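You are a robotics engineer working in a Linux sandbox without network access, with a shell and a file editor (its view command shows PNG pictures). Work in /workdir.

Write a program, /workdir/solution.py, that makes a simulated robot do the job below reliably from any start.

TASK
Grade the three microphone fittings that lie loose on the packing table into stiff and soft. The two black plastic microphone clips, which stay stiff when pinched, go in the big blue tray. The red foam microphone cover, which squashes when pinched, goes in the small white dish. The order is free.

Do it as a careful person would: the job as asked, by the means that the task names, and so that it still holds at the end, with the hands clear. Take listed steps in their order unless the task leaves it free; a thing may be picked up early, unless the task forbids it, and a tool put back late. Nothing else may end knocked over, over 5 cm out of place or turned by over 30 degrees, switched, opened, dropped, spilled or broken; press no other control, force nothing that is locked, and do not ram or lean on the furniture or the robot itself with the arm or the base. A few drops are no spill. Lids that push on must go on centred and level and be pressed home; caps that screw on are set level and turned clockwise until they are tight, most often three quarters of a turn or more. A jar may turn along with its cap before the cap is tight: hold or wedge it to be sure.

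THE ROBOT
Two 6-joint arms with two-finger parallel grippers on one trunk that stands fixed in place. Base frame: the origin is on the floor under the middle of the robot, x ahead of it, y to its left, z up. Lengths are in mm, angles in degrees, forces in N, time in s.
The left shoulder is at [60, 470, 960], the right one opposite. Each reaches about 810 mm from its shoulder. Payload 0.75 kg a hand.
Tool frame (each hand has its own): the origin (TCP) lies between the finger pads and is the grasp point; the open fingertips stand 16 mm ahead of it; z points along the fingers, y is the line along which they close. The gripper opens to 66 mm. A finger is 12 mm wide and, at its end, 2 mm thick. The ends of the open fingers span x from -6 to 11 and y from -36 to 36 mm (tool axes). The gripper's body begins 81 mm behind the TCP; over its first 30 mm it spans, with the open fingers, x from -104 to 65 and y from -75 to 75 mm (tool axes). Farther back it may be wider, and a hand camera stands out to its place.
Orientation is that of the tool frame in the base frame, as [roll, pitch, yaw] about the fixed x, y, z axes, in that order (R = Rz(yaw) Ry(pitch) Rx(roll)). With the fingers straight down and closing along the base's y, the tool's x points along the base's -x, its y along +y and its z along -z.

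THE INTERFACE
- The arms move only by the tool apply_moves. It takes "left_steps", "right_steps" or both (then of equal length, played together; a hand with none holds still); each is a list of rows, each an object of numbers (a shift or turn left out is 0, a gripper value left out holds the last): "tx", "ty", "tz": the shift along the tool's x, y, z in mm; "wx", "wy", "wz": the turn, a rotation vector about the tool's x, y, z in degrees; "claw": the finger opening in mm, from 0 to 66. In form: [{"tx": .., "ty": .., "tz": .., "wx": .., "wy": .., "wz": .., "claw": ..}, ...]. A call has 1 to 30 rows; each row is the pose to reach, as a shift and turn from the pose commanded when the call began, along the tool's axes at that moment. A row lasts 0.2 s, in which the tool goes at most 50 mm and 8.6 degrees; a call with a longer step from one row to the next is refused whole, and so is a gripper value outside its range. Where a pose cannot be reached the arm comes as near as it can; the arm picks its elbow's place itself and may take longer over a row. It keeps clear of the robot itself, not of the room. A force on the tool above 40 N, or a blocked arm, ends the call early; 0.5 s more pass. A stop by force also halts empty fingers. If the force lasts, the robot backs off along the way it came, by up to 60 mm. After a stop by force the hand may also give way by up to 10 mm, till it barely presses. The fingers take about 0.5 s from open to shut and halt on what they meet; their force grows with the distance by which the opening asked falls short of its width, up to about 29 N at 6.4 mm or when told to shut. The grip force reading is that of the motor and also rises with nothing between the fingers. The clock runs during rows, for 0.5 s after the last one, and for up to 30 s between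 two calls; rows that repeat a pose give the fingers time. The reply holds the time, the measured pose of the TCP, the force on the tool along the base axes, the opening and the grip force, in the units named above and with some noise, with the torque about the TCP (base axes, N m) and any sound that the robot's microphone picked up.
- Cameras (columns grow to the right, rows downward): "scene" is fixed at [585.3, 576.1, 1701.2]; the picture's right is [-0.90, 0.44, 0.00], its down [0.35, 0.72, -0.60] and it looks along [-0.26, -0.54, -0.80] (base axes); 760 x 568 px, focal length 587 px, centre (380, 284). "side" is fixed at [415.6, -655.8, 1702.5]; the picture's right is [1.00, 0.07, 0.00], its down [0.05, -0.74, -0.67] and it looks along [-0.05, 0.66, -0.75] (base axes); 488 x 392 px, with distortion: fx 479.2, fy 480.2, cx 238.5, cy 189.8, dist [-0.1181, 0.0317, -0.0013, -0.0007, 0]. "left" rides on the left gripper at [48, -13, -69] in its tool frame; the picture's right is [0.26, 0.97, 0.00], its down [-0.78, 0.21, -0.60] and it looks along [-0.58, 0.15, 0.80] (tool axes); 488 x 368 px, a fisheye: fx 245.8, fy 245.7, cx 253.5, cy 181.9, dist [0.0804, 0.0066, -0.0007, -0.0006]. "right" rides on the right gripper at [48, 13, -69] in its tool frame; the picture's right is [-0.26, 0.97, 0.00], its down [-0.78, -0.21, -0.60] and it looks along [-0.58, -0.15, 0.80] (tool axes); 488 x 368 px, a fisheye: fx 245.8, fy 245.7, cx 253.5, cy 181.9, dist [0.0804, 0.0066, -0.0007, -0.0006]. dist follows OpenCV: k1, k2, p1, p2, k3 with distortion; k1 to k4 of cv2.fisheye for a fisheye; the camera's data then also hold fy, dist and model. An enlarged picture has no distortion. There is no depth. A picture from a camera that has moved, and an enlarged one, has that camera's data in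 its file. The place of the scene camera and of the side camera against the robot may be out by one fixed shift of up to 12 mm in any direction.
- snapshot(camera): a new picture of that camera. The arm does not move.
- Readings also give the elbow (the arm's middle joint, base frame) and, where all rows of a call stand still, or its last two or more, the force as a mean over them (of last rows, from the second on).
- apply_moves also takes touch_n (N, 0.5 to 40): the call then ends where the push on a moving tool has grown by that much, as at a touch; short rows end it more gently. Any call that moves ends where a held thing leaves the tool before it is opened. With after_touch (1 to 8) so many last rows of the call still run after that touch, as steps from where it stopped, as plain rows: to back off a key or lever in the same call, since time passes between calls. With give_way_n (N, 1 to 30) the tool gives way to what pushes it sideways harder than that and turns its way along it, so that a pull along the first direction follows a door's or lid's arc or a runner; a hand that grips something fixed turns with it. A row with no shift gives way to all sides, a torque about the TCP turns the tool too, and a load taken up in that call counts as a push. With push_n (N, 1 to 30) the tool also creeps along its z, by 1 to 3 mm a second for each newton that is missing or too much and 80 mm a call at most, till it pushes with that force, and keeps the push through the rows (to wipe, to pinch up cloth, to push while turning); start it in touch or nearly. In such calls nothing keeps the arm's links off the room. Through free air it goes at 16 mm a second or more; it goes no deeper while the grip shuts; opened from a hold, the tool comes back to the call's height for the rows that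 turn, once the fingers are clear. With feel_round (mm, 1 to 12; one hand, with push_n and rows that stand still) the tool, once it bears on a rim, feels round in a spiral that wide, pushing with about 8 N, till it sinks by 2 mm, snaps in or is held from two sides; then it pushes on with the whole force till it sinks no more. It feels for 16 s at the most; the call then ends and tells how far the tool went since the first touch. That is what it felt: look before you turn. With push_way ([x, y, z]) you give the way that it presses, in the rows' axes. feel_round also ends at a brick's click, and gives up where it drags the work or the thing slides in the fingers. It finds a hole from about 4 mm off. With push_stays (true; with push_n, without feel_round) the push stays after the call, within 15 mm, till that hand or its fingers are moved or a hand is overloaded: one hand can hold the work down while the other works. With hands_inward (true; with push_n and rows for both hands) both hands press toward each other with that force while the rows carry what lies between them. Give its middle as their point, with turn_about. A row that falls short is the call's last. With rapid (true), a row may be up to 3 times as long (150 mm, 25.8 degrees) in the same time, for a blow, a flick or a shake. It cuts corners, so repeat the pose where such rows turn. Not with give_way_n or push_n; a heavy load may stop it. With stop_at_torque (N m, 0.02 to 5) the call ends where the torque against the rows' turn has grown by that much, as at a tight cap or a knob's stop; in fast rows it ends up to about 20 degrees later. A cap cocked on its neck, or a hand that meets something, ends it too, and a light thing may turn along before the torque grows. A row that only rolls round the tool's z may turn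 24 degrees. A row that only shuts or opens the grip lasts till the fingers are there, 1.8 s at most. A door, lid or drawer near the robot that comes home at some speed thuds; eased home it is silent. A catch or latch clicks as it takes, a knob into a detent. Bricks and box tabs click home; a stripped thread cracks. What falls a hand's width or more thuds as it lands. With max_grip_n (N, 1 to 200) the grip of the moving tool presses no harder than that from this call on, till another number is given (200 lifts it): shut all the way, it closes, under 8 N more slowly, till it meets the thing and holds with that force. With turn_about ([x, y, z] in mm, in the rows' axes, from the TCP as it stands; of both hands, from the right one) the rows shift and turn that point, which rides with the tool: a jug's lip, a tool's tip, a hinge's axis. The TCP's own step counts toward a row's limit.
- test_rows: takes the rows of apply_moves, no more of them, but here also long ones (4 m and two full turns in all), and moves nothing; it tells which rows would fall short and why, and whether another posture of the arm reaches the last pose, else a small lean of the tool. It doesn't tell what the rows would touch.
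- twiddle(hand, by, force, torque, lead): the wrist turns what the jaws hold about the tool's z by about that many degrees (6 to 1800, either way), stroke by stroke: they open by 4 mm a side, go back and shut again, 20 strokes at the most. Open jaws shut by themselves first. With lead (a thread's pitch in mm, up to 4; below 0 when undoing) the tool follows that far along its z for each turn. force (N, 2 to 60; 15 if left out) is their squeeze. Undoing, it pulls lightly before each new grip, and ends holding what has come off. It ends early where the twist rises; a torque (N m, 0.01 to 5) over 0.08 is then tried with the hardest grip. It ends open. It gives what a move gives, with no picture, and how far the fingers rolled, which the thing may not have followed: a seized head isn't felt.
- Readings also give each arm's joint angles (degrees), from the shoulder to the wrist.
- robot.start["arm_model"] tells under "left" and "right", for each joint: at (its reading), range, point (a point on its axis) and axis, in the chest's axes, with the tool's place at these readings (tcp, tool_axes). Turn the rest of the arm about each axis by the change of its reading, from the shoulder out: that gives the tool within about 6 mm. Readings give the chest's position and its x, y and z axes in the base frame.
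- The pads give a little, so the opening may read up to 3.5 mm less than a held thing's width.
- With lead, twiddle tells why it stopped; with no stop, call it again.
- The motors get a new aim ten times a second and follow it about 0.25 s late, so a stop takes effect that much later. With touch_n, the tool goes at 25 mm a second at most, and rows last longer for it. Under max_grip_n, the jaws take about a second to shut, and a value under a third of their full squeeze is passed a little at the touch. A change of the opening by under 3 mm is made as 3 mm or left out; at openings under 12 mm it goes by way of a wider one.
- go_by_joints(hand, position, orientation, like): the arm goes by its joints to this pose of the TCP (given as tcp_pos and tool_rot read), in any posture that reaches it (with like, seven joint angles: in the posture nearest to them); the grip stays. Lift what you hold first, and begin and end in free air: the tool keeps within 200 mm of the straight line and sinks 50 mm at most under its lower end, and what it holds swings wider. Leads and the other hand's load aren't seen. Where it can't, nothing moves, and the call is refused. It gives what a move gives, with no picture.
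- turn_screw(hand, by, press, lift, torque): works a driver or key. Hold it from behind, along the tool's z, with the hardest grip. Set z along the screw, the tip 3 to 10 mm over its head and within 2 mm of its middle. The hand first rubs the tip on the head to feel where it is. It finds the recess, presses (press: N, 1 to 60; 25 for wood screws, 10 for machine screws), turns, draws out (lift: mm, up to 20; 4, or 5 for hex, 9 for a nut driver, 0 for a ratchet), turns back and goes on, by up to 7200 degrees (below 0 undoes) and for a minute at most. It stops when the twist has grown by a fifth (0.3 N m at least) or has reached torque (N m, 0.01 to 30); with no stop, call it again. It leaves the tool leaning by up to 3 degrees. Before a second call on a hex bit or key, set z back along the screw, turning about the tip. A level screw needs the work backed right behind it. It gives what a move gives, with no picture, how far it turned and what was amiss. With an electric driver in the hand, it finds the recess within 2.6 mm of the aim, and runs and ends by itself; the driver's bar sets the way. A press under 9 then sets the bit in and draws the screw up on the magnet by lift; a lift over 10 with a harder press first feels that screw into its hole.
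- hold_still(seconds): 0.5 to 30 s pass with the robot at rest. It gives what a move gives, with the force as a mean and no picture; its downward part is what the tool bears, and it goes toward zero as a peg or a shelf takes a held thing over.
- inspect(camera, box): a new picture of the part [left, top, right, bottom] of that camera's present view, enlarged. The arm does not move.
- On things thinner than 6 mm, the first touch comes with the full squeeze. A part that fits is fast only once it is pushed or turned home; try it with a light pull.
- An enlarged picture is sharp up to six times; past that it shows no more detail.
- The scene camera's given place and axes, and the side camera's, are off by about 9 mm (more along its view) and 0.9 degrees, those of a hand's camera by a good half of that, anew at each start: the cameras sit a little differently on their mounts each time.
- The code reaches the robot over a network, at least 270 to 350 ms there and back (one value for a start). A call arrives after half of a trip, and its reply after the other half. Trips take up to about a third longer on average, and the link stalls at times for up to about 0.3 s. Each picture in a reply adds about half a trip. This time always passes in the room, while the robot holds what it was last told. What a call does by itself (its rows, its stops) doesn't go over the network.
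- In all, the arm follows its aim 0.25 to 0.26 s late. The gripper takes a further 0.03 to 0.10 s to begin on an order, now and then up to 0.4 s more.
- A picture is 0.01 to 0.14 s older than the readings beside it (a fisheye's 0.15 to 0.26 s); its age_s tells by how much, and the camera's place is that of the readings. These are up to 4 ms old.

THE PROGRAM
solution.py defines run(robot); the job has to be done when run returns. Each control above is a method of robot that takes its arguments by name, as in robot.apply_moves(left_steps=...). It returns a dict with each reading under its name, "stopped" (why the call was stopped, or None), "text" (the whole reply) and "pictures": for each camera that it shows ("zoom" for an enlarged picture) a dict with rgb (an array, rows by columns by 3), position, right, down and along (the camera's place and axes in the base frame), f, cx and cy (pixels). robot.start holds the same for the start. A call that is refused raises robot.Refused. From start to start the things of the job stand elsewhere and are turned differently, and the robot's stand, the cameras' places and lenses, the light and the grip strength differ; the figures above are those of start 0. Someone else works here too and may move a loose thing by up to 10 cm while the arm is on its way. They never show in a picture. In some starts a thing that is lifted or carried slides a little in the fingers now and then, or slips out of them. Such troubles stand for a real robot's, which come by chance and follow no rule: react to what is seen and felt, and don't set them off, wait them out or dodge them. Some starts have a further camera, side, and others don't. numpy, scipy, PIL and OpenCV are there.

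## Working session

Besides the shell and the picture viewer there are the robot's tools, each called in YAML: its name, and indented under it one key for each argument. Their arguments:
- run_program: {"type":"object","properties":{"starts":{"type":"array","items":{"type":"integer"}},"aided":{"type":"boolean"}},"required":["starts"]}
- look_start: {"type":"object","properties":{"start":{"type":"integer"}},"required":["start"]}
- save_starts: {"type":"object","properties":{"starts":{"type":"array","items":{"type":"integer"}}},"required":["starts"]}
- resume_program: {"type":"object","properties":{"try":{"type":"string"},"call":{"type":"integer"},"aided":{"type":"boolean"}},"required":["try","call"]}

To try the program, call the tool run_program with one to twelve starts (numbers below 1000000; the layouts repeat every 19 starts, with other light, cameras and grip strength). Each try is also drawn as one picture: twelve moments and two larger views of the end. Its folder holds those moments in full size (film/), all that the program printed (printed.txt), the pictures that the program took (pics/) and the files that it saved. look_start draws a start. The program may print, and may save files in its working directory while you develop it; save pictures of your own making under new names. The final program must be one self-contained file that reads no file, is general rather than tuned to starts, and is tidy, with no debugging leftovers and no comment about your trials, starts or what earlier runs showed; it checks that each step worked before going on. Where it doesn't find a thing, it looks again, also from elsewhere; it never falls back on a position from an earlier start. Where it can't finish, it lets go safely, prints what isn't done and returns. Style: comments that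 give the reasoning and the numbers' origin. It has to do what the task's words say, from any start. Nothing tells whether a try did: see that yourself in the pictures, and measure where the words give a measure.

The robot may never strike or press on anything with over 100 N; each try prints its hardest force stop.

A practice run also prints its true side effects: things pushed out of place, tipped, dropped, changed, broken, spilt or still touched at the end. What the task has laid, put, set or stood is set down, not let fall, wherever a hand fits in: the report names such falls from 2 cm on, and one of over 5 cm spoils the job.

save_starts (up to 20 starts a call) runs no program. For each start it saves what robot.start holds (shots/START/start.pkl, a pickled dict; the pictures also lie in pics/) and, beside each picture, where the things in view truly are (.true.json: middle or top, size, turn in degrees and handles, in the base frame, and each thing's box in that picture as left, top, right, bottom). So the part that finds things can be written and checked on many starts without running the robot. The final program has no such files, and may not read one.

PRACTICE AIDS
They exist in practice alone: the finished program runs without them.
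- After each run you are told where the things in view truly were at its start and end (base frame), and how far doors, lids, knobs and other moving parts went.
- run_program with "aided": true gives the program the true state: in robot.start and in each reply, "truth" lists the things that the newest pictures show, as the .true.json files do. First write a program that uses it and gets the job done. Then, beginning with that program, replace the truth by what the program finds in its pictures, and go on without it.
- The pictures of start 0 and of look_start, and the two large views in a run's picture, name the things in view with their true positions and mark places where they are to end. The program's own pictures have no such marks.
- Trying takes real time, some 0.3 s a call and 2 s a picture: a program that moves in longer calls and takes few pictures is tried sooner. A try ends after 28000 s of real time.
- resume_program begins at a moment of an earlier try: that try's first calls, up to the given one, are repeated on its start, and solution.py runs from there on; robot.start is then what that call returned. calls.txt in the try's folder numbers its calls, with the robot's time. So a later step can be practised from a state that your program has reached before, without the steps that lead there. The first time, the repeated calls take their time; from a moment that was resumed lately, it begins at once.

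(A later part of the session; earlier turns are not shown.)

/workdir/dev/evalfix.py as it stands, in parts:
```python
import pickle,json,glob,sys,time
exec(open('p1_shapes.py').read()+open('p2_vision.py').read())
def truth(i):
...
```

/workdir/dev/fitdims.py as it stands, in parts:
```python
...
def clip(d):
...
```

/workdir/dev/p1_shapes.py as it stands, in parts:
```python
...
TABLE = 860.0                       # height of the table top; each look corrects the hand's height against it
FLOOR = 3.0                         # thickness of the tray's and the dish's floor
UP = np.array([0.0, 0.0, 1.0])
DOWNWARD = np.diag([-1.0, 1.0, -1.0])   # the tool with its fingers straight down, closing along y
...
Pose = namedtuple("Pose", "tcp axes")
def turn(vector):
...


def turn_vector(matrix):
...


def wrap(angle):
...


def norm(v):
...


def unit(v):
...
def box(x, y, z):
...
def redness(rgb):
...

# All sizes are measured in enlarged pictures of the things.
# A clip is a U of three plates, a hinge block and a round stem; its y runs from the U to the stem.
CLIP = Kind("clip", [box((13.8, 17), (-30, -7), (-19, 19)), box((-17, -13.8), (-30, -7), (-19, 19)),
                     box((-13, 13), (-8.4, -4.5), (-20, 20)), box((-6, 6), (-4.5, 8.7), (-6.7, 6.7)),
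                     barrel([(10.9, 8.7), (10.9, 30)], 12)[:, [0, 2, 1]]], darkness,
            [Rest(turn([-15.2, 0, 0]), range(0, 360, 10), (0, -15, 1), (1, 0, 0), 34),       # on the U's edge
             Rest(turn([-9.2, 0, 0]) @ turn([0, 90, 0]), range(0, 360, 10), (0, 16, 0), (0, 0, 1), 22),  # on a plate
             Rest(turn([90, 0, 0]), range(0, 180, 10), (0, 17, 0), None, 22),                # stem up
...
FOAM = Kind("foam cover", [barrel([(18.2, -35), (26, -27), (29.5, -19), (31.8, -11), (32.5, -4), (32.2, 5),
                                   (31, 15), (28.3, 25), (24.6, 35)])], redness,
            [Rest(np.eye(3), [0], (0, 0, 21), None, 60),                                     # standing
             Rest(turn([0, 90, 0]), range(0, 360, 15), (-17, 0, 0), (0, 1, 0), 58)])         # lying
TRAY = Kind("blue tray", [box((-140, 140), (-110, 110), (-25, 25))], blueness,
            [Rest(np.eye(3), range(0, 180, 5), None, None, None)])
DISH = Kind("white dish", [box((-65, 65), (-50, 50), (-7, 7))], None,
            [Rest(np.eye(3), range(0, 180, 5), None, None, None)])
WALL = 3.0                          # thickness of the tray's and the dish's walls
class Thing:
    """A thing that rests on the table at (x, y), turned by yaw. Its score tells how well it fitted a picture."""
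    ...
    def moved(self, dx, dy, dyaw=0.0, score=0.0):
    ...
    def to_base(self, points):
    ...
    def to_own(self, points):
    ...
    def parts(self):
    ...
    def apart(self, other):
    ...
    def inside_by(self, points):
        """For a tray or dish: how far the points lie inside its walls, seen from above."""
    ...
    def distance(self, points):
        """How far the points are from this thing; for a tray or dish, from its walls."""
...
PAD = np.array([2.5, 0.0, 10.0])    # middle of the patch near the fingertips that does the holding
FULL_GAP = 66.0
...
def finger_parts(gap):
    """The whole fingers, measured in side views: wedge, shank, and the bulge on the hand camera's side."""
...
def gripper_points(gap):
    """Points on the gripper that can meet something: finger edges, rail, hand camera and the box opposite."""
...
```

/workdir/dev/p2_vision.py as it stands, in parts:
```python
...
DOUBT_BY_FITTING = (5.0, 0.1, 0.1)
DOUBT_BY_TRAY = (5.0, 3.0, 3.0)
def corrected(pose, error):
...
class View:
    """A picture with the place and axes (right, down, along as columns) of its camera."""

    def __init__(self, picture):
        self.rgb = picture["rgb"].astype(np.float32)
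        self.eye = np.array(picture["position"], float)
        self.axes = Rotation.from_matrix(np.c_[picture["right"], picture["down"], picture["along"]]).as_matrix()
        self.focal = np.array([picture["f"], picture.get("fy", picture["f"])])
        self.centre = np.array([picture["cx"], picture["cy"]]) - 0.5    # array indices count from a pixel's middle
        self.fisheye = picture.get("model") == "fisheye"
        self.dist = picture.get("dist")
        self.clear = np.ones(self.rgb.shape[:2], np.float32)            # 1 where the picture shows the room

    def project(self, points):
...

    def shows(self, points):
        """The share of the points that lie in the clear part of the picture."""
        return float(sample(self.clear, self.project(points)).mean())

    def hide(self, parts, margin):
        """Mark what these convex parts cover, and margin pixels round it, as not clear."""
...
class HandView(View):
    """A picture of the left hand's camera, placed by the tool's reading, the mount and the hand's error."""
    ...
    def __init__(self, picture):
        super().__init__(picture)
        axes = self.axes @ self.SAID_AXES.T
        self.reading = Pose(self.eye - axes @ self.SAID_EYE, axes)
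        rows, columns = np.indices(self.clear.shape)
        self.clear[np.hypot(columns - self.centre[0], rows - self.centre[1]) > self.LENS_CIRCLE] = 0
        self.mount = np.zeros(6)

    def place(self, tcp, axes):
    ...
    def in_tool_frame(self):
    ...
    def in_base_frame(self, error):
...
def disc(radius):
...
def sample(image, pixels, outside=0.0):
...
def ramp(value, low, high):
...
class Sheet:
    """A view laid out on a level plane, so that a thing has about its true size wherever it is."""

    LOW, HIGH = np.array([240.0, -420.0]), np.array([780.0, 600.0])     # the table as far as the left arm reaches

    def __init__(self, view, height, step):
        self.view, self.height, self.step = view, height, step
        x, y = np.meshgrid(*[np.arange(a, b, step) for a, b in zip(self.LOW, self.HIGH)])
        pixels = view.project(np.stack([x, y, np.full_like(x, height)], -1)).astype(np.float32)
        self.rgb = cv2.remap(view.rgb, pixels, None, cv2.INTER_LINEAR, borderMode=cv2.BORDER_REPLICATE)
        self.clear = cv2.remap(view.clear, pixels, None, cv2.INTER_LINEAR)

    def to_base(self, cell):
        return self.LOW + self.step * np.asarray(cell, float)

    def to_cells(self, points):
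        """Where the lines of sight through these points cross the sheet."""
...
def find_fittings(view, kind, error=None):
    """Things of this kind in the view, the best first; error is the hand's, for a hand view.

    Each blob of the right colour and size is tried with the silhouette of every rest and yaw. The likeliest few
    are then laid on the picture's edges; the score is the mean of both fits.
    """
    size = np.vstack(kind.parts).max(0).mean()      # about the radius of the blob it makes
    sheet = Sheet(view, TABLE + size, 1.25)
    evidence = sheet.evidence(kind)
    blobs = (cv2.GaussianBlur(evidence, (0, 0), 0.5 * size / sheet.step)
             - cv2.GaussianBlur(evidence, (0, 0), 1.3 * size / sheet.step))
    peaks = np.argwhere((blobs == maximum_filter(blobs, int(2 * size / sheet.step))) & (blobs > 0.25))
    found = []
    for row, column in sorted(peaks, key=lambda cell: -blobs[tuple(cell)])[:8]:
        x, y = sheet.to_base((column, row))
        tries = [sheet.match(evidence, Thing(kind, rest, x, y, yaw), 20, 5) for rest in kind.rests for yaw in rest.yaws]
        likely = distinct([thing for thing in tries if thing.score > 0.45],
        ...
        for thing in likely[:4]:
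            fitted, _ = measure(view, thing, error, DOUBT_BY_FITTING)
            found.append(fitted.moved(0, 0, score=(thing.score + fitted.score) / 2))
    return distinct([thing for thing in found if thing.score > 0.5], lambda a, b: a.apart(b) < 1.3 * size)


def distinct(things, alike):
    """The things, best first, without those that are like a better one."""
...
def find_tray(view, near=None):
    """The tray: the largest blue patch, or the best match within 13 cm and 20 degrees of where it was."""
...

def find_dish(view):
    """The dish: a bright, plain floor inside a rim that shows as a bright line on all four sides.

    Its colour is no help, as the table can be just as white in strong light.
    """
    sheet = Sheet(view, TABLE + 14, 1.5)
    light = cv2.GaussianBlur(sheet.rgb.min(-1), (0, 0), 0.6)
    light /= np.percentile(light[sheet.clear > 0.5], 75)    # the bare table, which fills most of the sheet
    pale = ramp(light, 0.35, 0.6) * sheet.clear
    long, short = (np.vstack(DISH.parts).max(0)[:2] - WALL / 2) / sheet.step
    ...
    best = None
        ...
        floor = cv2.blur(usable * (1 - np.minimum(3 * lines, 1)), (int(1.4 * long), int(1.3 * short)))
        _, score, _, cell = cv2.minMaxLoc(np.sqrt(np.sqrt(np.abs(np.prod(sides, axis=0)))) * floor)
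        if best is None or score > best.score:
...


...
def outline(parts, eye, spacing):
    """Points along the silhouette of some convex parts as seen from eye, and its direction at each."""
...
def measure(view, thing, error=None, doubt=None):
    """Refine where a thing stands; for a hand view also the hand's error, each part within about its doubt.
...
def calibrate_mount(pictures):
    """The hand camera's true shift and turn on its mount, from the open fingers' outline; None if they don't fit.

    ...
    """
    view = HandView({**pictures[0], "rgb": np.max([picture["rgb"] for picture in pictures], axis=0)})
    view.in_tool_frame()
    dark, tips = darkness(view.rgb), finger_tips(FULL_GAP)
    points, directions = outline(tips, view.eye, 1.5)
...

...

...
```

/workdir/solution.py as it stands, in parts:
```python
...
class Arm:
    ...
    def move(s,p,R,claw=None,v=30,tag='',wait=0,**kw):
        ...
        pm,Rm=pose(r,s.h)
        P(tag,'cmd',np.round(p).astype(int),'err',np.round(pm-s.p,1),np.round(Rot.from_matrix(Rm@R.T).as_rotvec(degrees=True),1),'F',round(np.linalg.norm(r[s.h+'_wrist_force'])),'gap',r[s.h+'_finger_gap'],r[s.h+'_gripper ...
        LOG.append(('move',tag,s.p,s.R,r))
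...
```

View /tmp/a.png

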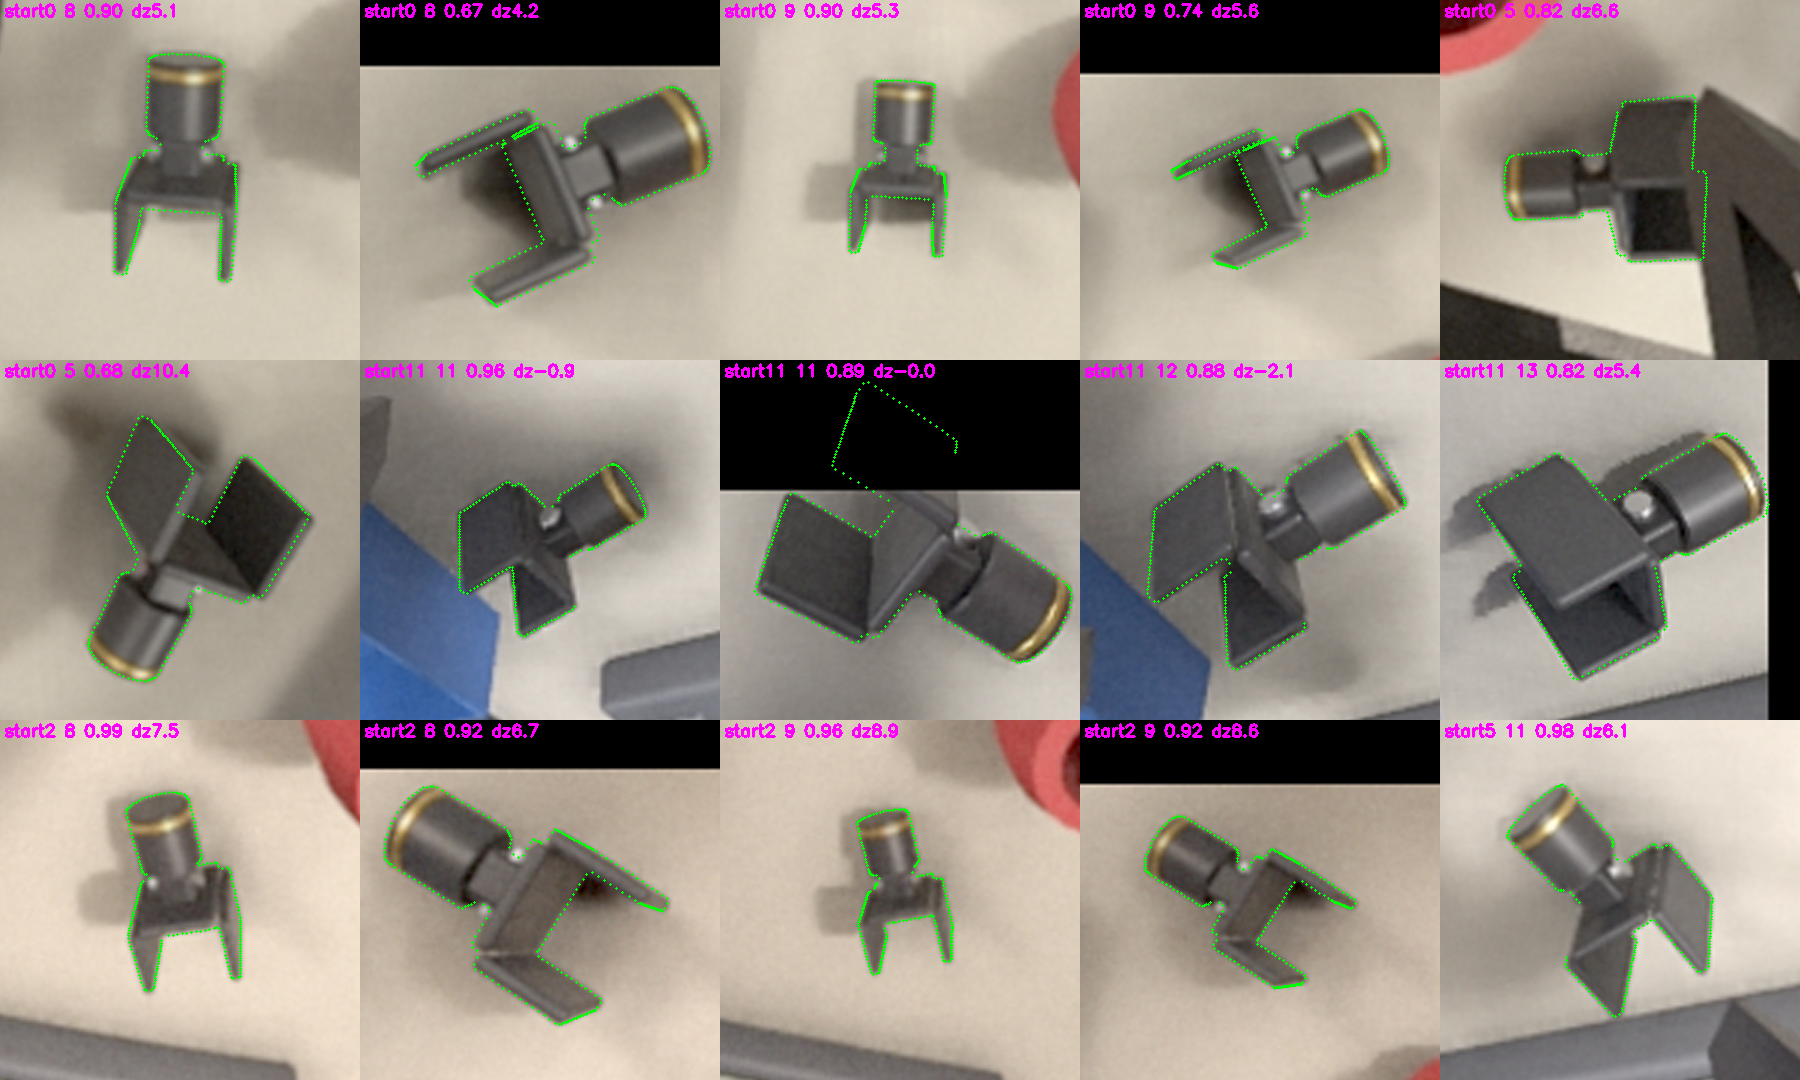

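```bash
cd /workdir/dev; python3 - <<'E'
s=open('p2_vision.py').read()
s=s.replace('''            found.append(fitted.moved(0, 0, score=(thing.score + fitted.score) / 2))
''','''            unusual = 0.06 * (thing.rest is not kind.rests[0])      # a shadow in a clip's U can mimic another rest
            found.append(fitted.moved(0, 0, score=(thing.score + fitted.score) / 2 - unusual))
''')
s=s.replace('''    def shows(self, points):
        """The share of the points that lie in the clear part of the picture."""
        return float(sample(self.clear, self.project(points)).mean())
''','''    def shows(self, thing):
        """The share of a thing's outline that lies in the clear part of the picture."""
        return float(sample(self.clear, self.project(outline(thing.parts(), self.eye, 5)[0])).mean())

    def slant(self, thing):
        """How far from straight above the thing is seen."""
        return np.degrees(np.arccos(unit(self.eye - thing.middle)[2]))
''')
s=s.replace('''def find_dish(view):
    """The dish: a bright, plain floor inside a rim that shows as a bright line on all four sides.

    Its colour is no help, as the table can be just as white in strong light.
    """
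    sheet = Sheet(view, TABLE + 14, 1.5)
''','''def find_dish(view, near=None):
    """The dish: a bright, plain floor inside a rim that shows as a bright line on all four sides.

    Its colour is no help, as the table can be just as white in strong light. What foam or fingers hide of it
    does not count, up to half of each side.
    """
    sheet = Sheet(view, TABLE + 14, 1.5, near)
''')
a=s.index("    pale = ramp(light");b=s.index("        _, score, _, cell = cv2.minMaxLoc(np.sqrt(np.sqrt(")
s=s[:a]+'''    seen = cv2.erode(sheet.clear * (redness(sheet.rgb) < 0.25), disc(2))
    pale = cv2.erode(ramp(light, 0.35, 0.6), disc(1)) * seen
    long, short = (np.vstack(DISH.parts).max(0)[:2] - WALL / 2) / sheet.step
    span = int(np.hypot(*light.shape))
    best = None
    for yaw in DISH.rests[0].yaws:
        spin = cv2.getRotationMatrix2D((light.shape[1] / 2, light.shape[0] / 2), yaw, 1)
        spin[:, 2] += (span - np.array(light.shape[::-1])) / 2
        image, counts, usable = (cv2.warpAffine(layer, spin, (span, span)) for layer in (light, seen, pale))

        def mean(layer, size):
            return cv2.blur(layer, size) / np.maximum(cv2.blur(counts, size), 0.5)

        sides, lines = [], 0
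        for axis, offset, length in ((1, long, short), (0, short, long)):
            ridge = 2 * image - np.roll(image, 2, axis) - np.roll(image, -2, axis)
            line = ramp(ridge, 0.02, 0.2) * usable
            along = mean(line, (2, int(1.8 * length)) if axis else (int(1.8 * length), 2))
            sides += [np.roll(along, int(round(way * offset)), axis) for way in (-1, 1)]
            lines = lines + line
        floor = mean(usable * (1 - np.minimum(3 * lines, 1)), (int(1.7 * long), int(1.6 * short)))
'''+s[b:]
s=s.replace('''    LOW, HIGH = np.array([240.0, -420.0]), np.array([780.0, 600.0])     # the table as far as the left arm reaches

    def __init__(self, view, height, step):
        self.view, self.height, self.step = view, height, step
        x, y = np.meshgrid(*[np.arange(a, b, step) for a, b in zip(self.LOW, self.HIGH)])
''','''    def __init__(self, view, height, step, near=None):
        """It spans the table as far as the left arm reaches, or 20 cm round where a thing was."""
        self.view, self.height, self.step = view, height, step
        self.low, high = ((240, -420), (780, 600)) if near is None else near.middle[:2] + [[-200], [200]]
        x, y = np.meshgrid(*[np.arange(a, b, step) for a, b in zip(self.low, high)])
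''')
s=s.replace("self.LOW","self.low")
s=s.replace("light /= np.percentile(light[sheet.clear > 0.5], 75)    # the bare table, which fills most of the sheet","light /= np.percentile(light, 75) + 1                   # the bare table, which fills most of the sheet")
open('p2_vision.py','w').write(s)
E
cat > p3_arm.py <<'E'


# ---------------------------------------------------------------- the arms

SHOULDER = np.array([60.0, 470.0, 960.0])   # the left one
WRIST = 200.0                       # from the TCP back to the wrist's centre, by the arm model
REACH = 597.0                       # upper arm and forearm make 606 together; this leaves the elbow a little bent
TWIST_LIMIT = 130.0                 # the wrist rolls by 175 either way, and leaning sideways uses up some of it
BRISK, CARRYING, SLOW = 35.0, 20.0, 8.0     # mm in a row of 0.2 s


class Mishap(Exception):
    """A step did not work out; the job takes stock and goes on from there."""


def azimuth(point):
    return np.degrees(np.arctan2(point[1] - SHOULDER[1], point[0] - SHOULDER[0]))


def leaned(axes, point, angle):
    """The tool at a point, turned so that its fingers point that much farther away from the shoulder."""
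    return turn(angle * unit(np.cross(point - SHOULDER, UP))) @ axes


def upright(point, twist=0.0):
    """Fingers straight down; without twist the wrist's roll is in its middle and the camera faces outward."""
    return turn((azimuth(point) + twist) * UP) @ DOWNWARD


def backed(pose, distance):
    return Pose(pose.tcp - distance * pose.axes[:, 2], pose.axes)


def raised(pose, height):
    return Pose(np.r_[pose.tcp[:2], max(pose.tcp[2], height)], pose.axes)


def to_numbers(pose):
    """TCP, lean and spin. Between two such sets the wrist never rolls through its stop."""
    fingers = pose.axes[:, 2]
    lean = unit(np.cross(fingers, UP)) * np.degrees(np.arccos(np.clip(-fingers[2], -1, 1)))
    twist = turn_vector(turn(-lean) @ pose.axes @ upright(pose.tcp).T)[2]
    return np.r_[pose.tcp, lean[:2], azimuth(pose.tcp) + twist]


def from_numbers(numbers):
    return Pose(numbers[:3], turn([*numbers[3:5], 0]) @ turn(numbers[5] * UP) @ DOWNWARD)


class Arm:
    """Moves a hand between true poses, which are its readings corrected by the error that the camera has found."""

    def __init__(self, robot, side):
        self.robot, self.side, self.reply = robot, side, robot.start
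        self.error = np.zeros(3)

    def reading(self):
        angles = self.reply[self.side + "_tool_rot"]
        return Pose(np.array(self.reply[self.side + "_tcp_pos"], float),
                    Rotation.from_euler("xyz", angles, degrees=True).as_matrix())

    def pose(self):
        return corrected(self.reading(), self.error)

    def gap(self):
        return self.reply[self.side + "_finger_gap"]

    def stretch(self, pose):
        """How far the wrist is from the shoulder at this pose."""
        return norm(backed(corrected(pose, -self.error), WRIST).tcp - SHOULDER)

    def lean_needed(self, pose):
        fitting = (lean for lean in range(60) if self.stretch(Pose(pose.tcp, leaned(pose.axes, pose.tcp, lean))) <= REACH)
        return next(fitting, 60)

    def in_reach(self, pose):
        return Pose(pose.tcp, leaned(pose.axes, pose.tcp, self.lean_needed(pose)))

    def play(self, rows, **options):
        self.reply = self.robot.apply_moves(**{self.side + "_steps": rows}, **options)
        if self.reply["stopped"]:
            raise Mishap(f"the {self.side} hand was stopped: {self.reply['stopped']}")

    def grip(self, gap, **options):
        self.play([{"claw": float(gap)}] * 2, **options)

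    def glide(self, goal, step):
        """Command the change from the present reading to the goal, along a straight line."""
        start, end = to_numbers(self.reading()), to_numbers(corrected(goal, -self.error))
        change = np.abs(end - start)
        count = max(norm(change[:3]) / step, (norm(change[3:5]) + change[5]) / 7)     # a row may turn by 8.6
        path = [from_numbers(numbers) for numbers in np.linspace(start, end, int(count) + 2)]
        for first in range(0, len(path) - 1, 20):       # 20 rows keep a call's turn under half a circle
            origin = path[first]
            changes = [np.r_[(pose.tcp - origin.tcp) @ origin.axes, turn_vector(origin.axes.T @ pose.axes)]
                       for pose in path[first + 1:first + 21]]
            self.play([dict(zip(("tx", "ty", "tz", "wx", "wy", "wz"), row.tolist())) for row in changes])

    def go(self, goal, step, within, tries=3):
        """Go to a pose. Friction leaves the hand up to 3 cm short where a joint reverses, so the rest is made up."""
        for _ in range(tries):
            self.glide(goal, step)
            if norm(self.pose().tcp - goal.tcp) < within:
                return True
        return False
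E
cat > p4_plan.py <<'E'


# ---------------------------------------------------------------- planning

PLAY = 8.0                          # on each side between a thing and the open fingers
ROOM = 14.0                         # wished for between the gripper or its load and anything else
TIP_ROOM = 4.0                      # between the fingertips and what a thing rests on

# square: the tool's axes without roll. As the pads shut they square a thing up, so it rides in the hand as it lay
# in these axes; load and middle are its corners and middle then, in the tool frame.
Grasp = namedtuple("Grasp", "thing pose gap square load middle")
Release = namedtuple("Release", "pose thing")


def room_left(points, obstacles):
    """The least distance from the obstacles, for each set of points."""
    distances = [obstacle.distance(points).min(-1) for obstacle in obstacles]
    return np.min(distances + [np.full(points.shape[:-2], ROOM)], axis=0)


def plan_grasp(arm, thing, obstacles, lean):
    """The best way to take a thing, or None. With the tool pitched by lean it can be set down level.

    The costs are in degrees of roll, which tips the thing as the fingers shut and is used only to reach far ones.
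    """
    hold, gap = thing.to_base(thing.rest.hold), min(thing.rest.width + 2 * PLAY, FULL_GAP)
    if thing.rest.closing is None:
        twists = np.arange(-90, 91, 15)
    else:
        x, y, _ = thing.axes @ thing.rest.closing
        twists = wrap(np.degrees(np.arctan2(y, x)) - azimuth(hold) + np.array([-90, 90]))
    body, present = gripper_points(gap), arm.pose().axes
    best, least = None, np.inf
    for twist, pitch, roll in product(twists[np.abs(twists) < TWIST_LIMIT], range(-20, 45, 4), range(-30, 31, 3)):
        square = upright(hold, twist) @ turn([0, -pitch, 0])
        axes = square @ turn([roll, 0, 0])
        points = hold + (body - PAD) @ axes.T
        rise = max(0, TABLE + TIP_ROOM - points[:, 2].min())
        pose = Pose(hold - axes @ PAD + rise * UP, axes)
        cost = (abs(roll) + 0.3 * abs(pitch - lean) + 2 * rise + 0.03 * abs(twist)
                + 0.05 * norm(turn_vector(axes @ present.T)))       # a plan is not changed for a trifle
        if cost < least and arm.stretch(pose) <= REACH:
            room = room_left(points + rise * UP, obstacles)
            cost += 0.4 * (ROOM - room) ** 2
            if cost < least and room > 0:
                held = (np.vstack([thing.points(), thing.middle]) - hold) @ square + (hold - pose.tcp) @ axes
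                best, least = Grasp(thing, pose, gap, square, held[:-1], held[-1]), cost
    return best


def plan_release(arm, grasp, home, obstacles):
    """The best way to set the held thing on the floor of its home, or None. The costs are in degrees of its tilt."""
    spots = home.to_base(box(*[np.arange(-20, 21) / 20 * half for half in home.corners.max(0)[:2]], [0]))
    corner, body = near_part(home), gripper_points(grasp.gap)
    spin_now = to_numbers(Pose(grasp.pose.tcp, grasp.square))[5]
    best, least = None, np.inf
    for tilt, twist in product(range(0, 61, 4), range(-120, 121, 15)):
        spin = azimuth(corner) + twist - spin_now
        axes = leaned(turn(spin * UP) @ grasp.square, corner, tilt)
        load, gripper = grasp.load @ axes.T, body @ axes.T
        base_cost = tilt + 0.05 * abs(twist)
        if base_cost >= least or gripper[:, 2].min() < load[:, 2].min():
            continue
        tcps = spots - axes @ grasp.middle
        tcps[:, 2] = TABLE + FLOOR - load[:, 2].min()
        tcps = tcps[arm.stretch(Pose(tcps, axes)) <= REACH]
        inside = home.inside_by(tcps[:, None] + load).min(1)
        tcps, inside = tcps[inside > 0], inside[inside > 0]
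        room = np.min([inside, room_left(tcps[:, None] + gripper, obstacles + [home]),
                       room_left(tcps[:, None] + load, obstacles)], axis=0)
        costs = base_cost + 0.4 * (ROOM - room) ** 2 + 0.02 * norm((tcps + axes @ grasp.middle - corner)[:, :2])
        costs[room <= 0] = np.inf
        if len(costs) and costs.min() < least:
            tcp, least = tcps[costs.argmin()], costs.min()
            shift = tcp + axes @ grasp.middle - grasp.thing.middle
            best = Release(Pose(tcp, axes), grasp.thing.moved(*shift[:2], spin))
    return best


def near_part(home):
    """Where things go in a tray or dish: the point nearest to the shoulder that is 65 mm from its outsides."""
    limit = np.maximum(home.corners.max(0) - 65, 0)
    return home.to_base(np.clip(home.to_own(SHOULDER), -limit, limit))


def vantage(arm, point):
    """A pose from which the camera sees a point 30 cm off, as nearly from above as the arm's reach allows.

    The fingers hide what lies over 25 degrees ahead of the tool's axis and the picture ends 6 behind it,
    so the point is put at 13.
    """
    for lean in range(-6, 50, 2):
        axes = leaned(upright(point), point, lean)
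        sight = axes @ turn([0, -13, 0])[:, 2]
        pose = Pose(point - 300 * sight - axes @ HandView.SAID_EYE, axes)
        if arm.stretch(pose) <= REACH - 10:
            break
    return pose
E
cat > p5_job.py <<'E'


# ---------------------------------------------------------------- the job

WANTED = ((FOAM, 1), (CLIP, 2))     # the tall cover goes first, which clears the way for the clips
PARKED = Pose(np.array([280.0, -430.0, 1130.0]), DOWNWARD)      # right hand, in front of its shoulder
ASIDE = Pose(np.array([300.0, 520.0, 1130.0]), DOWNWARD)        # left hand, out of the fixed cameras' way
TRAVEL_HEIGHT = TABLE + 120         # 70 for the cover, 17 for the fingertips, and 30 that the arm may sag
FAR_LOOK, NEAR_LOOK = 90.0, 40.0    # back from a grasp; at the nearer the fingertips are just over the thing
FARTHEST = 740.0                    # from the shoulder, with the tool leaning by 45 degrees
MOVED_BY = 130.0                    # someone may move a thing by 10 cm
ROUNDS = 16


class Job:
    def __init__(self, robot):
        self.robot, self.arm = robot, Arm(robot, "left")
        self.mount, self.open_hand_pictures = None, [robot.start["pictures"]["left"]]
        self.tray = self.dish = None
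        self.fittings = []          # those on the table or in their homes, as last seen by the hand
        self.grasp = None           # while something is held

    # ---- what is known

    def known(self, kind):
        return [thing for thing in self.fittings if thing.kind is kind]

    def home_of(self, thing):
        return self.tray if thing.kind is CLIP else self.dish

    def is_home(self, thing):
        """Its middle is so far inside the walls that it cannot be lying on one: by about its smallest half width."""
        return self.home_of(thing).inside_by(thing.middle) > (10 if thing.kind is CLIP else 22)

    def loose(self):
        return [thing for kind, _ in WANTED for thing in self.known(kind) if not self.is_home(thing)]

    def all_found(self):
        return bool(self.tray and self.dish) and all(len(self.known(kind)) == count for kind, count in WANTED)

    def others(self, *but):
        return [thing for thing in (self.tray, self.dish, *self.fittings) if thing not in but]

    # ---- looking

    def picture(self, camera):
        return self.robot.snapshot(camera=camera)["pictures"][camera]

    def hand_view(self):
        picture = self.picture("left")
        if self.mount is None:
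            self.open_hand_pictures.append(picture)
            self.mount = calibrate_mount(self.open_hand_pictures)
            if self.mount is None:
                raise Mishap("the fingers were not made out in the hand's picture")
        view = HandView(picture, self.mount)
        view.hide(finger_parts(self.arm.gap()), 3)
        if self.grasp:
            view.hide([self.grasp.load], 15)            # with room for it to have slid
        view.in_base_frame(self.arm.error)
        return view

    def look(self):
        """Update all that the hand's camera shows well from here, and return the fittings among it."""
        view = self.hand_view()
        self.update_tray(view)
        if self.dish is None or view.shows(self.dish) > 0.7 and view.slant(self.dish) < 40:
            self.dish = find_dish(view, self.dish) or self.dish
        return [thing for kind, count in WANTED for thing in self.update_fittings(view, kind, count)]

    def update_tray(self, view):
        if self.tray and view.shows(self.tray) < 0.25:
            return
        fits = [measure(view, guess, self.arm.error, DOUBT_BY_TRAY if view.shows(guess) > 0.5 else DOUBT_BY_FITTING)
                for guess in (self.tray, find_tray(view, self.tray)) if guess]
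        for tray, error in fits:
            if tray.score > 0.8:
                self.tray, self.arm.error = tray, error
                view.in_base_frame(error)
                return

    def update_fittings(self, view, kind, count):
        """A fitting scores over 0.62 in plain view; 0.5 will do where one is expected."""
        before = self.known(kind)
        seen = [thing for thing in find_fittings(view, kind, self.arm.error)
                if view.slant(thing) < 62 and view.shows(thing) > 0.6
                and (thing.score > 0.62 or any(thing.apart(old) < 20 for old in before))][:count]
        for thing in seen:
            old = min(before, key=thing.apart, default=None)
            if old and (thing.apart(old) < 35 or len(self.known(kind)) == count):
                before.remove(old)
                self.fittings.remove(old)
            self.fittings.append(thing)
        nearest = min(seen, key=lambda thing: norm(thing.middle - view.eye), default=None)
        if nearest and norm(nearest.middle - view.eye) < 220:       # near enough for its size to tell the height
            self.arm.error = measure(view, nearest, self.arm.error, DOUBT_BY_FITTING)[1]
            view.in_base_frame(self.arm.error)
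        return seen

    def look_over(self, point):
        self.travel(vantage(self.arm, point), 10)
        return self.look()

    def search(self, thorough):
        """Get hints from the fixed cameras and follow them up with the hand; if thorough, go over the whole table."""
        self.travel(ASIDE, 20)
        views = [View(self.picture(name)) for name in ("scene", "side") if name in self.robot.start["pictures"]]
        self.tray = best_of(find_tray(view) for view in views) or self.tray
        self.dish = best_of(find_dish(view) for view in views) or self.dish
        hints = distinct([thing for view in views for kind, _ in WANTED for thing in find_fittings(view, kind)],
                         lambda a, b: a.apart(b) < 50)
        self.fittings = []
        for home in (self.tray, self.dish):
            if home:
                self.look_over(near_part(home))
        spots = [hint.middle for hint in hints if all(hint.apart(thing) > 50 for thing in self.fittings)]
        if thorough:
            spots += list(box((370, 540), (420, 240, 60, -100), [TABLE]))
        for spot in spots:
            if not self.all_found() and norm((spot - SHOULDER)[:2]) < FARTHEST:
                self.look_over(spot)

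    def check_home(self, home):
        """Look into a tray or dish, and forget what was thought to be in it but is not seen there."""
        expected = [thing for thing in self.fittings if home.inside_by(thing.middle) > 0]
        self.look_over(np.mean([thing.middle for thing in expected], axis=0))
        self.fittings = [thing for thing in self.fittings if thing not in expected]

    # ---- moving

    def travel(self, goal, within, height=TRAVEL_HEIGHT, step=BRISK):
        """Go to a pose; unless it is close by, over everything on the table."""
        here = self.arm.pose()
        if norm(goal.tcp - here.tcp) > 70 or norm(turn_vector(goal.axes @ here.axes.T)) > 15:
            for pose in (here, goal):
                if pose.tcp[2] < height - 8:
                    self.arm.go(self.arm.in_reach(raised(pose, height)), step, 8)
        self.arm.go(self.arm.in_reach(goal), step, within)

    def approach(self, thing):
        """Close in on a thing, looking on the way, until it lies still right ahead of the fingers."""
        standoff = FAR_LOOK
        grasp = self.choose_grasp(thing)
        for _ in range(7):
            self.travel(backed(grasp.pose, standoff), 3)
            if standoff == NEAR_LOOK and abs(self.arm.gap() - grasp.gap) > 3:
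                self.arm.grip(grasp.gap)
            seen = [new for new in self.look() if new.kind is thing.kind and not self.is_home(new)]
            new = min(seen, key=thing.apart, default=None)
            if new is None or new.apart(thing) > MOVED_BY:
                self.fittings = [other for other in self.fittings if other is not thing]
                raise Mishap(f"the {thing.kind.name} is no longer where it was")
            thing, planned, grasp = new, grasp.pose, self.choose_grasp(new)
            change = max(norm(grasp.pose.tcp - planned.tcp), norm(turn_vector(grasp.pose.axes @ planned.axes.T)))
            if change < 8 and standoff == NEAR_LOOK:
                return grasp
            standoff = NEAR_LOOK if change < 20 else FAR_LOOK
        raise Mishap(f"the {thing.kind.name} does not lie still")

    def choose_grasp(self, thing):
        spot = near_part(self.home_of(thing))
        grasp = plan_grasp(self.arm, thing, self.others(thing), self.arm.lean_needed(Pose(spot, upright(spot))))
        if grasp is None:
            raise Mishap(f"the fingers cannot get at the {thing.kind.name}")
        return grasp

    def pick(self, thing):
        grasp = self.approach(thing)
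        self.arm.go(backed(grasp.pose, NEAR_LOOK - 10), SLOW, 2)
        self.arm.go(grasp.pose, SLOW, 2, tries=2)
        if norm(self.arm.pose().tcp - grasp.pose.tcp) > 6:
            raise Mishap(f"the fingers did not get round the {thing.kind.name}")
        self.fittings.remove(grasp.thing)
        self.grasp = grasp
        self.arm.grip(0)
        self.check_hold()

    def check_hold(self):
        if self.arm.gap() < 3:
            name, self.grasp = self.grasp.thing.kind.name, None
            raise Mishap(f"the {name} is not in the fingers")

    def choose_release(self):
        thing = self.grasp.thing
        home = self.home_of(thing)
        release = plan_release(self.arm, self.grasp, home, self.others(home))
        if release and thing.kind is CLIP and not any(self.is_home(clip) for clip in self.known(CLIP)):
            # The easiest place is left for the second clip, so that the gripper need not reach over the first.
            release = plan_release(self.arm, self.grasp, home, self.others(home) + [release.thing]) or release
        if release is None:
            raise Mishap(f"the hand cannot reach into the {home.kind.name}")
        return release

    def carry(self, goal):
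        """Bring the load over a pose, no higher than it needs to pass 2 cm over all that is near its way."""
        here = self.arm.pose()
        way = np.linspace(here.tcp, goal.tcp, 30) * [1, 1, 0]
        top = max([thing.points()[:, 2].max() for thing in self.others()
                   if thing.distance(way + thing.middle * UP).min() < 70], default=TABLE)
        height = top + 20 - min((self.grasp.load @ pose.axes[2]).min() for pose in (here, goal))
        for pose in (here, goal):
            self.arm.go(self.arm.in_reach(raised(pose, height)), CARRYING, 5)
            self.check_hold()

    def place(self):
        release = self.choose_release()
        for _ in range(3):
            self.carry(release.pose)
            self.look()
            planned, release = release, self.choose_release()
            if norm(release.pose.tcp - planned.pose.tcp) < 20:
                break
        self.carry(release.pose)
        self.set_down(release)
        self.check_home(self.home_of(release.thing))

    def set_down(self, release):
        """Lower the load until it rests, let go and draw the fingers back the way they point.

        The arm is too soft to feel the touch (0.35 N a mm), so the load is sent 3 mm into the floor, which
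        presses it on gently. The last piece is not made up for, as the floor is meant to stop it.
        """
        tcp, axes = release.pose
        self.arm.go(self.arm.in_reach(Pose(tcp + 12 * UP, axes)), SLOW, 2.5)
        self.arm.glide(Pose(tcp - 3 * UP, axes), SLOW / 2)
        self.check_hold()
        self.arm.grip(self.grasp.gap)
        self.grasp = None
        self.fittings.append(release.thing)
        self.withdraw()

    def withdraw(self):
        self.arm.go(self.arm.in_reach(backed(self.arm.pose(), 60)), CARRYING, 10)
        self.arm.grip(FULL_GAP)

    # ---- the whole

    def recover(self):
        """After a mishap: free the empty hand and look at the place from above."""
        if self.grasp and self.arm.gap() < 3:
            self.grasp = None
        if not self.grasp:
            place = self.arm.pose().tcp
            self.withdraw()
            self.look_over(np.r_[place[:2], TABLE])

    def work(self):
        searches, troubled = 0, False
        for _ in range(ROUNDS):
            try:
                if troubled:
                    troubled = False
                    self.recover()
                if self.grasp:
                    self.place()
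                elif self.tray and self.dish and self.loose():
                    self.pick(self.loose()[0])
                    self.place()
                elif not self.all_found():
                    searches += 1
                    self.search(thorough=searches > 1)
                else:
                    self.check_home(self.dish)
                    if self.all_found() and not self.loose():
                        return True
            except Mishap as mishap:
                print(f"Trying again, as {mishap}.")
                troubled = True
        return False


def best_of(things):
    return max(filter(None, things), key=lambda thing: thing.score, default=None)


def run(robot):
    Arm(robot, "right").go(PARKED, BRISK, 30)
    job = Job(robot)
    done = job.work()
    job.travel(ASIDE, 30)
    print("Done." if done else "Not done.")
E
python3 - <<'E'
s=open('/workdir/dev/p2_vision.py').read()
s=s.replace('''    def __init__(self, picture):
        super().__init__(picture)
''','''    def __init__(self, picture, mount):
        """mount: the camera's true shift and turn from where it is said to sit. It starts in the tool frame."""
        super().__init__(picture)
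''')
s=s.replace('''        self.mount = np.zeros(6)
''','''        self.mount = mount
        self.in_tool_frame()
''')
s=s.replace('''for picture in pictures], axis=0)})
    view.in_tool_frame()
''','''for picture in pictures], axis=0)}, np.zeros(6))
''')
open('/workdir/dev/p2_vision.py','w').write(s)
E
cat > wrap.py <<'E'


# ======== development logging (not part of the final program)
import pickle as _pk, time as _tm, traceback as _tb
_OUT = open("out.txt", "w"); _LOG = []
def _P(*a): print(*a, file=_OUT, flush=True)
def _d(t): return None if t is None else (t.kind.name, [r is t.rest for r in t.kind.rests].index(True), round(float(t.middle[0]), 1), round(float(t.middle[1]), 1), round(float(wrap(t.yaw))), round(float(t.score), 2))
_S = dict(call=0, truth=None, pic=None, view=None, n=0)
def _hook(cls, name, after=None, before=None):
    f = getattr(cls, name)
    def g(self, *a, **k):
        if before: before(self, *a, **k)
        r = f(self, *a, **k)
        if after: after(self, r, *a, **k)
        return r
    setattr(cls, name, g)
def _play(self, rows, **o):
    _S['call'] += 1
    self.reply = r = self.robot.apply_moves(**{self.side + "_steps": rows}, **o)
    if r["stopped"] or 'claw' in rows[0] or 'sound' in r['text'].lower():
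        _P('   call', _S['call'], rows[-1] if 'claw' in rows[0] else '', 'gap', self.gap(), 'F', r[self.side + '_gripper_force'], 'STOP ' + r['text'][:400] if r['stopped'] else '', {k: v for k, v in r.items() if 'sound' in k})
    if r["stopped"]: raise Mishap(f"the {self.side} hand was stopped: {r['stopped']}")
Arm.play = _play
_hook(Arm, 'glide', lambda s, r, goal, step: _P('   glide', _S['call'], np.round(to_numbers(goal)).astype(int), 'D %.0f' % s.stretch(goal), 'miss', np.round(s.pose().tcp - goal.tcp, 1), '%.1fdeg' % norm(turn_vector(s.pose().axes @ goal.axes.T)), 'F %.0f' % norm(np.array(s.reply[s.side + '_wrist_force'])), 'gap', s.gap(), 'q6 %.0f' % s.reply[s.side + '_joint angles'][6], 't', s.reply['time_s']))
def _picture(self, camera):
    _S['call'] += 1
    r = self.robot.snapshot(camera=camera); _S['truth'] = r.get('truth'); _S['pic'] = r["pictures"][camera]
    return _S['pic']
Job.picture = _picture
def _hv(s, v):
    _S['view'] = v
    _LOG.append(dict(pic=_S['pic'], mount=s.mount, error=s.arm.error, gap=s.arm.gap(), load=s.grasp and s.grasp.load, known=[_d(t) for t in (s.tray, s.dish, *s.fittings)], truth=_S['truth']))
_hook(Job, 'hand_view', _hv)
_ff = find_fittings
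def find_fittings(view, kind, error=None):
    r = _ff(view, kind, error)
    if r: _P('     found', [_d(t)[1:] + (round(view.shows(t), 2), round(view.slant(t))) for t in r], kind.name)
    return r
def _look(s, seen):
    v = _S['view']; im = (255 * (v.rgb / 255) ** .75).astype(np.uint8)
    im[(v.clear < .5)] += np.uint8([25, 0, 0]) * (im[(v.clear < .5)][:, :1] < 220)
    for t in filter(None, (s.tray, s.dish, *s.fittings)):
        for q in v.project(outline(t.parts(), v.eye, 3)[0]): cv2.circle(im, tuple(np.round(q).astype(int)), 0, (0, 255, 0) if t in seen else (255, 0, 255), -1)
    cv2.putText(im, str(_S['n']), (4, 360), 0, .7, (255, 255, 0), 2); cv2.imwrite('look%02d.png' % _S['n'], im[:, :, ::-1])
    _P('LOOK', _S['n'], 'call', _S['call'], 'err', np.round(s.arm.error, 1), _d(s.tray) and _d(s.tray)[2:] + (round(v.shows(s.tray), 2),), _d(s.dish) and _d(s.dish)[2:], [_d(t) for t in s.fittings]); _S['n'] += 1
    if _S['truth']: _P('     truth', [(t['name'][:4], t['centre'], t.get('yaw'), t.get('tilt')) for t in _S['truth'] if 'centre' in t and any(w in t['name'] for w in ('clip', 'foam', 'tray', 'dish'))])
_hook(Job, 'look', _look)
_hook(Job, 'choose_grasp', lambda s, g, t: _P('  grasp', np.round(to_numbers(g.pose)).astype(int), 'roll %.0f' % turn_vector(g.square.T @ g.pose.axes)[0], 'twist %.0f' % (to_numbers(g.pose)[5] - azimuth(g.pose.tcp)), 'room %.0f' % room_left(g.pose.tcp + gripper_points(g.gap) @ g.pose.axes.T, s.others(t))))
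_hook(Job, 'choose_release', lambda s, r: _P('  release', np.round(to_numbers(r.pose)).astype(int), _d(r.thing), 'tilt %.0f' % np.degrees(np.arccos(min(1, (r.pose.axes @ s.grasp.square.T)[2, 2]))), 'room %.0f' % room_left(r.pose.tcp + gripper_points(s.grasp.gap) @ r.pose.axes.T, s.others())))
for _n in ('search', 'pick', 'place', 'set_down', 'recover', 'check_home'):
    _hook(Job, _n, None, lambda s, *a, _n=_n, **k: _P('==', _n, 'call', _S['call']))
_print = print
def print(*a, **k):
    _print(*a, **k)
    if 'file' not in k: _print('PRINT', *a, file=_OUT, flush=True)
_run = run
def run(robot):
    t0 = _tm.process_time()
    try: _run(robot)
    except Exception: _P(_tb.format_exc()); raise
    finally:
        _P('cpu', round(_tm.process_time() - t0)); _pk.dump(_LOG, open('looks.pkl', 'wb'))
E
cat > build.sh <<'E'
#!/bin/bash
cd /workdir/dev; cat p1_shapes.py p2_vision.py p3_arm.py p4_plan.py p5_job.py > all.py
if [ "$1" = final ]; then cp all.py ../solution.py; else cat all.py wrap.py > ../solution.py; fi
python3 -m py_compile ../solution.py && rm -rf ../__pycache__; wc -l all.py
E
chmod +x build.sh; ./build.sh
cat > evalplan.py <<'E'
import pickle,json,glob,sys,time
exec(open('all.py').read());exec('def truth'+open('evalfix.py').read().split("def truth")[1].split("if __name__")[0])
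class R: pass
for i in range(19):
    T=truth(i);r=R();r.start=pickle.load(open(f'../shots/{i}/start.pkl','rb'));j=Job(r)
    mk=lambda k,t:Thing(k,k.rests[0],*t['centre'][:2],t.get('yaw',0))
    j.tray,j.dish=mk(TRAY,T['tray'][0]),mk(DISH,T['dish'][0]);j.fittings=[mk(FOAM,T['foam'][0])]+[mk(CLIP,t) for t in T['clip'][:2]]
    o=[];t0=time.time()
    for t in list(j.fittings):
        g=j.choose_grasp(t);j.fittings.remove(t);j.grasp=g;rel=j.choose_release()
        rg=room_left(g.pose.tcp+gripper_points(g.gap)@g.pose.axes.T,j.others());rr=room_left(rel.pose.tcp+gripper_points(g.gap)@rel.pose.axes.T,j.others())
        n=to_numbers(g.pose);m=to_numbers(rel.pose)
        o.append('G l%2.0f r%3.0f tw%4.0f rm%2.0f > (%3.0f,%4.0f) l%2.0f t%2.0f tw%3.0f rm%2.0f'%(norm(n[3:5]),turn_vector(g.square.T@g.pose.axes)[0],n[5]-azimuth(n),rg,m[0],m[1],norm(m[3:5]),np.degrees(np.arccos(min(1,(rel.pose.axes@g.square.T)[2,2]))),m[5]-azimuth(m),rr))
        j.fittings.append(rel.thing);j.grasp=None
    print('%2d'%i,' | '.join(o[1:]),'|',o[0][:23],'%.0fs'%(time.time()-t0),np.round(r.start['pictures']['scene']['position']).astype(int))
E
python3 evalplan.py
```

```text
1032 all.py
 0 G l12 r  0 tw  -3 rm14 > (499, -28) l24 t12 tw -6 rm14 | G l12 r  0 tw  50 rm14 > (424, -31) l12 t 0 tw -0 rm13 | G l 0 r  0 tw  30 rm14  1s [ 585  576 1701]
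 1 G l 0 r  0 tw   8 rm14 > (489,  44) l 8 t 8 tw-36 rm11 | G l 0 r  0 tw   8 rm14 > (419,  26) l 0 t 0 tw -0 rm14 | G l 0 r  0 tw  30 rm14  2s [ 556 -550 1788]
 2 G l12 r  0 tw -60 rm14 > (500, -17) l23 t12 tw-37 rm14 | G l12 r  0 tw  60 rm14 > (429, -31) l12 t 0 tw -1 rm14 | G l 0 r  0 tw  30 rm14  2s [ 648 -526 1584]
 3 G l12 r  0 tw   7 rm14 > (500, -17) l23 t12 tw-37 rm14 | G l12 r  0 tw 100 rm14 > (429, -31) l12 t 0 tw -1 rm14 | G l 0 r  0 tw  30 rm14  2s [ 193  777 1523]
 4 G l24 r  0 tw  47 rm14 > (464,-136) l44 t20 tw -0 rm14 | G l28 r -3 tw -70 rm14 > (425, -73) l28 t 0 tw-31 rm12 | G l 0 r  0 tw  30 rm14  3s [ 492  530 1736]
 5 G l24 r  0 tw  34 rm14 > (510, -77) l40 t16 tw-22 rm13 | G l24 r  0 tw  58 rm14 > (433, -79) l24 t 0 tw -1 rm11 | G l 0 r  0 tw  30 rm14  1s [ 505 -568 1642]
 6 G l20 r  0 tw   1 rm14 > (536, -40) l36 t16 tw -4 rm14 | G l20 r  0 tw  24 rm14 > (466, -54) l27 t 8 tw 32 rm14 | G l 0 r  0 tw  30 rm14  2s [ 468 -428 1734]
 7 G l32 r  0 tw  65 rm14 > (492,-151) l55 t24 tw-15 rm 7 | G l36 r 18 tw  82 rm14 > (474, -59) l32 t 0 tw-31 rm 4 | G l 0 r  0 tw  30 rm14  5s [ 569 -564 1644]
 8 G l12 r  0 tw  11 rm14 > (500, -17) l23 t12 tw-37 rm14 | G l12 r  0 tw  46 rm14 > (423, -29) l12 t 0 tw -0 rm14 | G l 0 r  0 tw  30 rm14  2s [ 559  578 1709]
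 9 G l16 r  0 tw 119 rm14 > (439,-141) l43 t28 tw-31 rm13 | G l27 r 12 tw  81 rm14 > (425, -67) l24 t 0 tw-31 rm13 | G l 0 r  0 tw  30 rm14  2s [ 583 -744 1942]
10 G l24 r  0 tw -48 rm14 > (510, -77) l40 t16 tw-22 rm13 | G l24 r  0 tw  34 rm14 > (433, -79) l24 t 0 tw -1 rm11 | G l 0 r  0 tw  30 rm14  1s [ 398  546 1733]
11 G l32 r  0 tw  63 rm14 > (493,-146) l58 t28 tw-33 rm 7 | G l44 r  0 tw -47 rm14 > (550,-115) l60 t16 tw -3 rm10 | G l 0 r  0 tw  30 rm14  5s [ 344 -629 1584]
12 G l12 r  0 tw  39 rm14 > (500, -17) l23 t12 tw-37 rm14 | G l12 r  0 tw  77 rm14 > (423, -29) l12 t 0 tw -0 rm14 | G l 0 r  0 tw  30 rm14  2s [ 334  791 1537]
13 G l24 r  0 tw   2 rm14 > (464,-136) l44 t20 tw -0 rm14 | G l24 r  0 tw  36 rm14 > (425, -67) l24 t 0 tw-31 rm13 | G l 0 r  0 tw  30 rm14  3s [ 684 -370 1738]
14 G l12 r  0 tw  83 rm14 > (500, -17) l23 t12 tw-37 rm14 | G l12 r  0 tw -71 rm14 > (423, -29) l12 t 0 tw -0 rm14 | G l 0 r  0 tw  30 rm14  2s [ 645  792 1458]
15 G l24 r  0 tw  -8 rm14 > (510, -77) l40 t16 tw-22 rm13 | G l15 r  9 tw  85 rm13 > (424, -61) l19 t 8 tw-32 rm12 | G l 0 r  0 tw  30 rm14  2s [ 506  656 1630]
16 G l44 r -6 tw-103 rm12 > (449,-179) l56 t12 tw-11 rm14 | G l12 r  0 tw  22 rm14 > (423, -29) l12 t 0 tw -0 rm14 | G l 0 r  0 tw  30 rm14  3s [ 199 1104 1676]
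17 G l12 r  0 tw  49 rm14 > (499, -28) l24 t12 tw -6 rm14 | G l28 r  0 tw -69 rm14 > (438, -61) l28 t 0 tw  0 rm13 | G l 0 r  0 tw  30 rm14  1s [ 578  784 1498]
18 G l12 r  0 tw   5 rm14 > (500, -17) l23 t12 tw-37 rm14 | G l12 r  0 tw  70 rm14 > (423, -29) l12 t 0 tw -0 rm14 | G l 0 r  0 tw  30 rm14  2s [ 470  700 1633]
```

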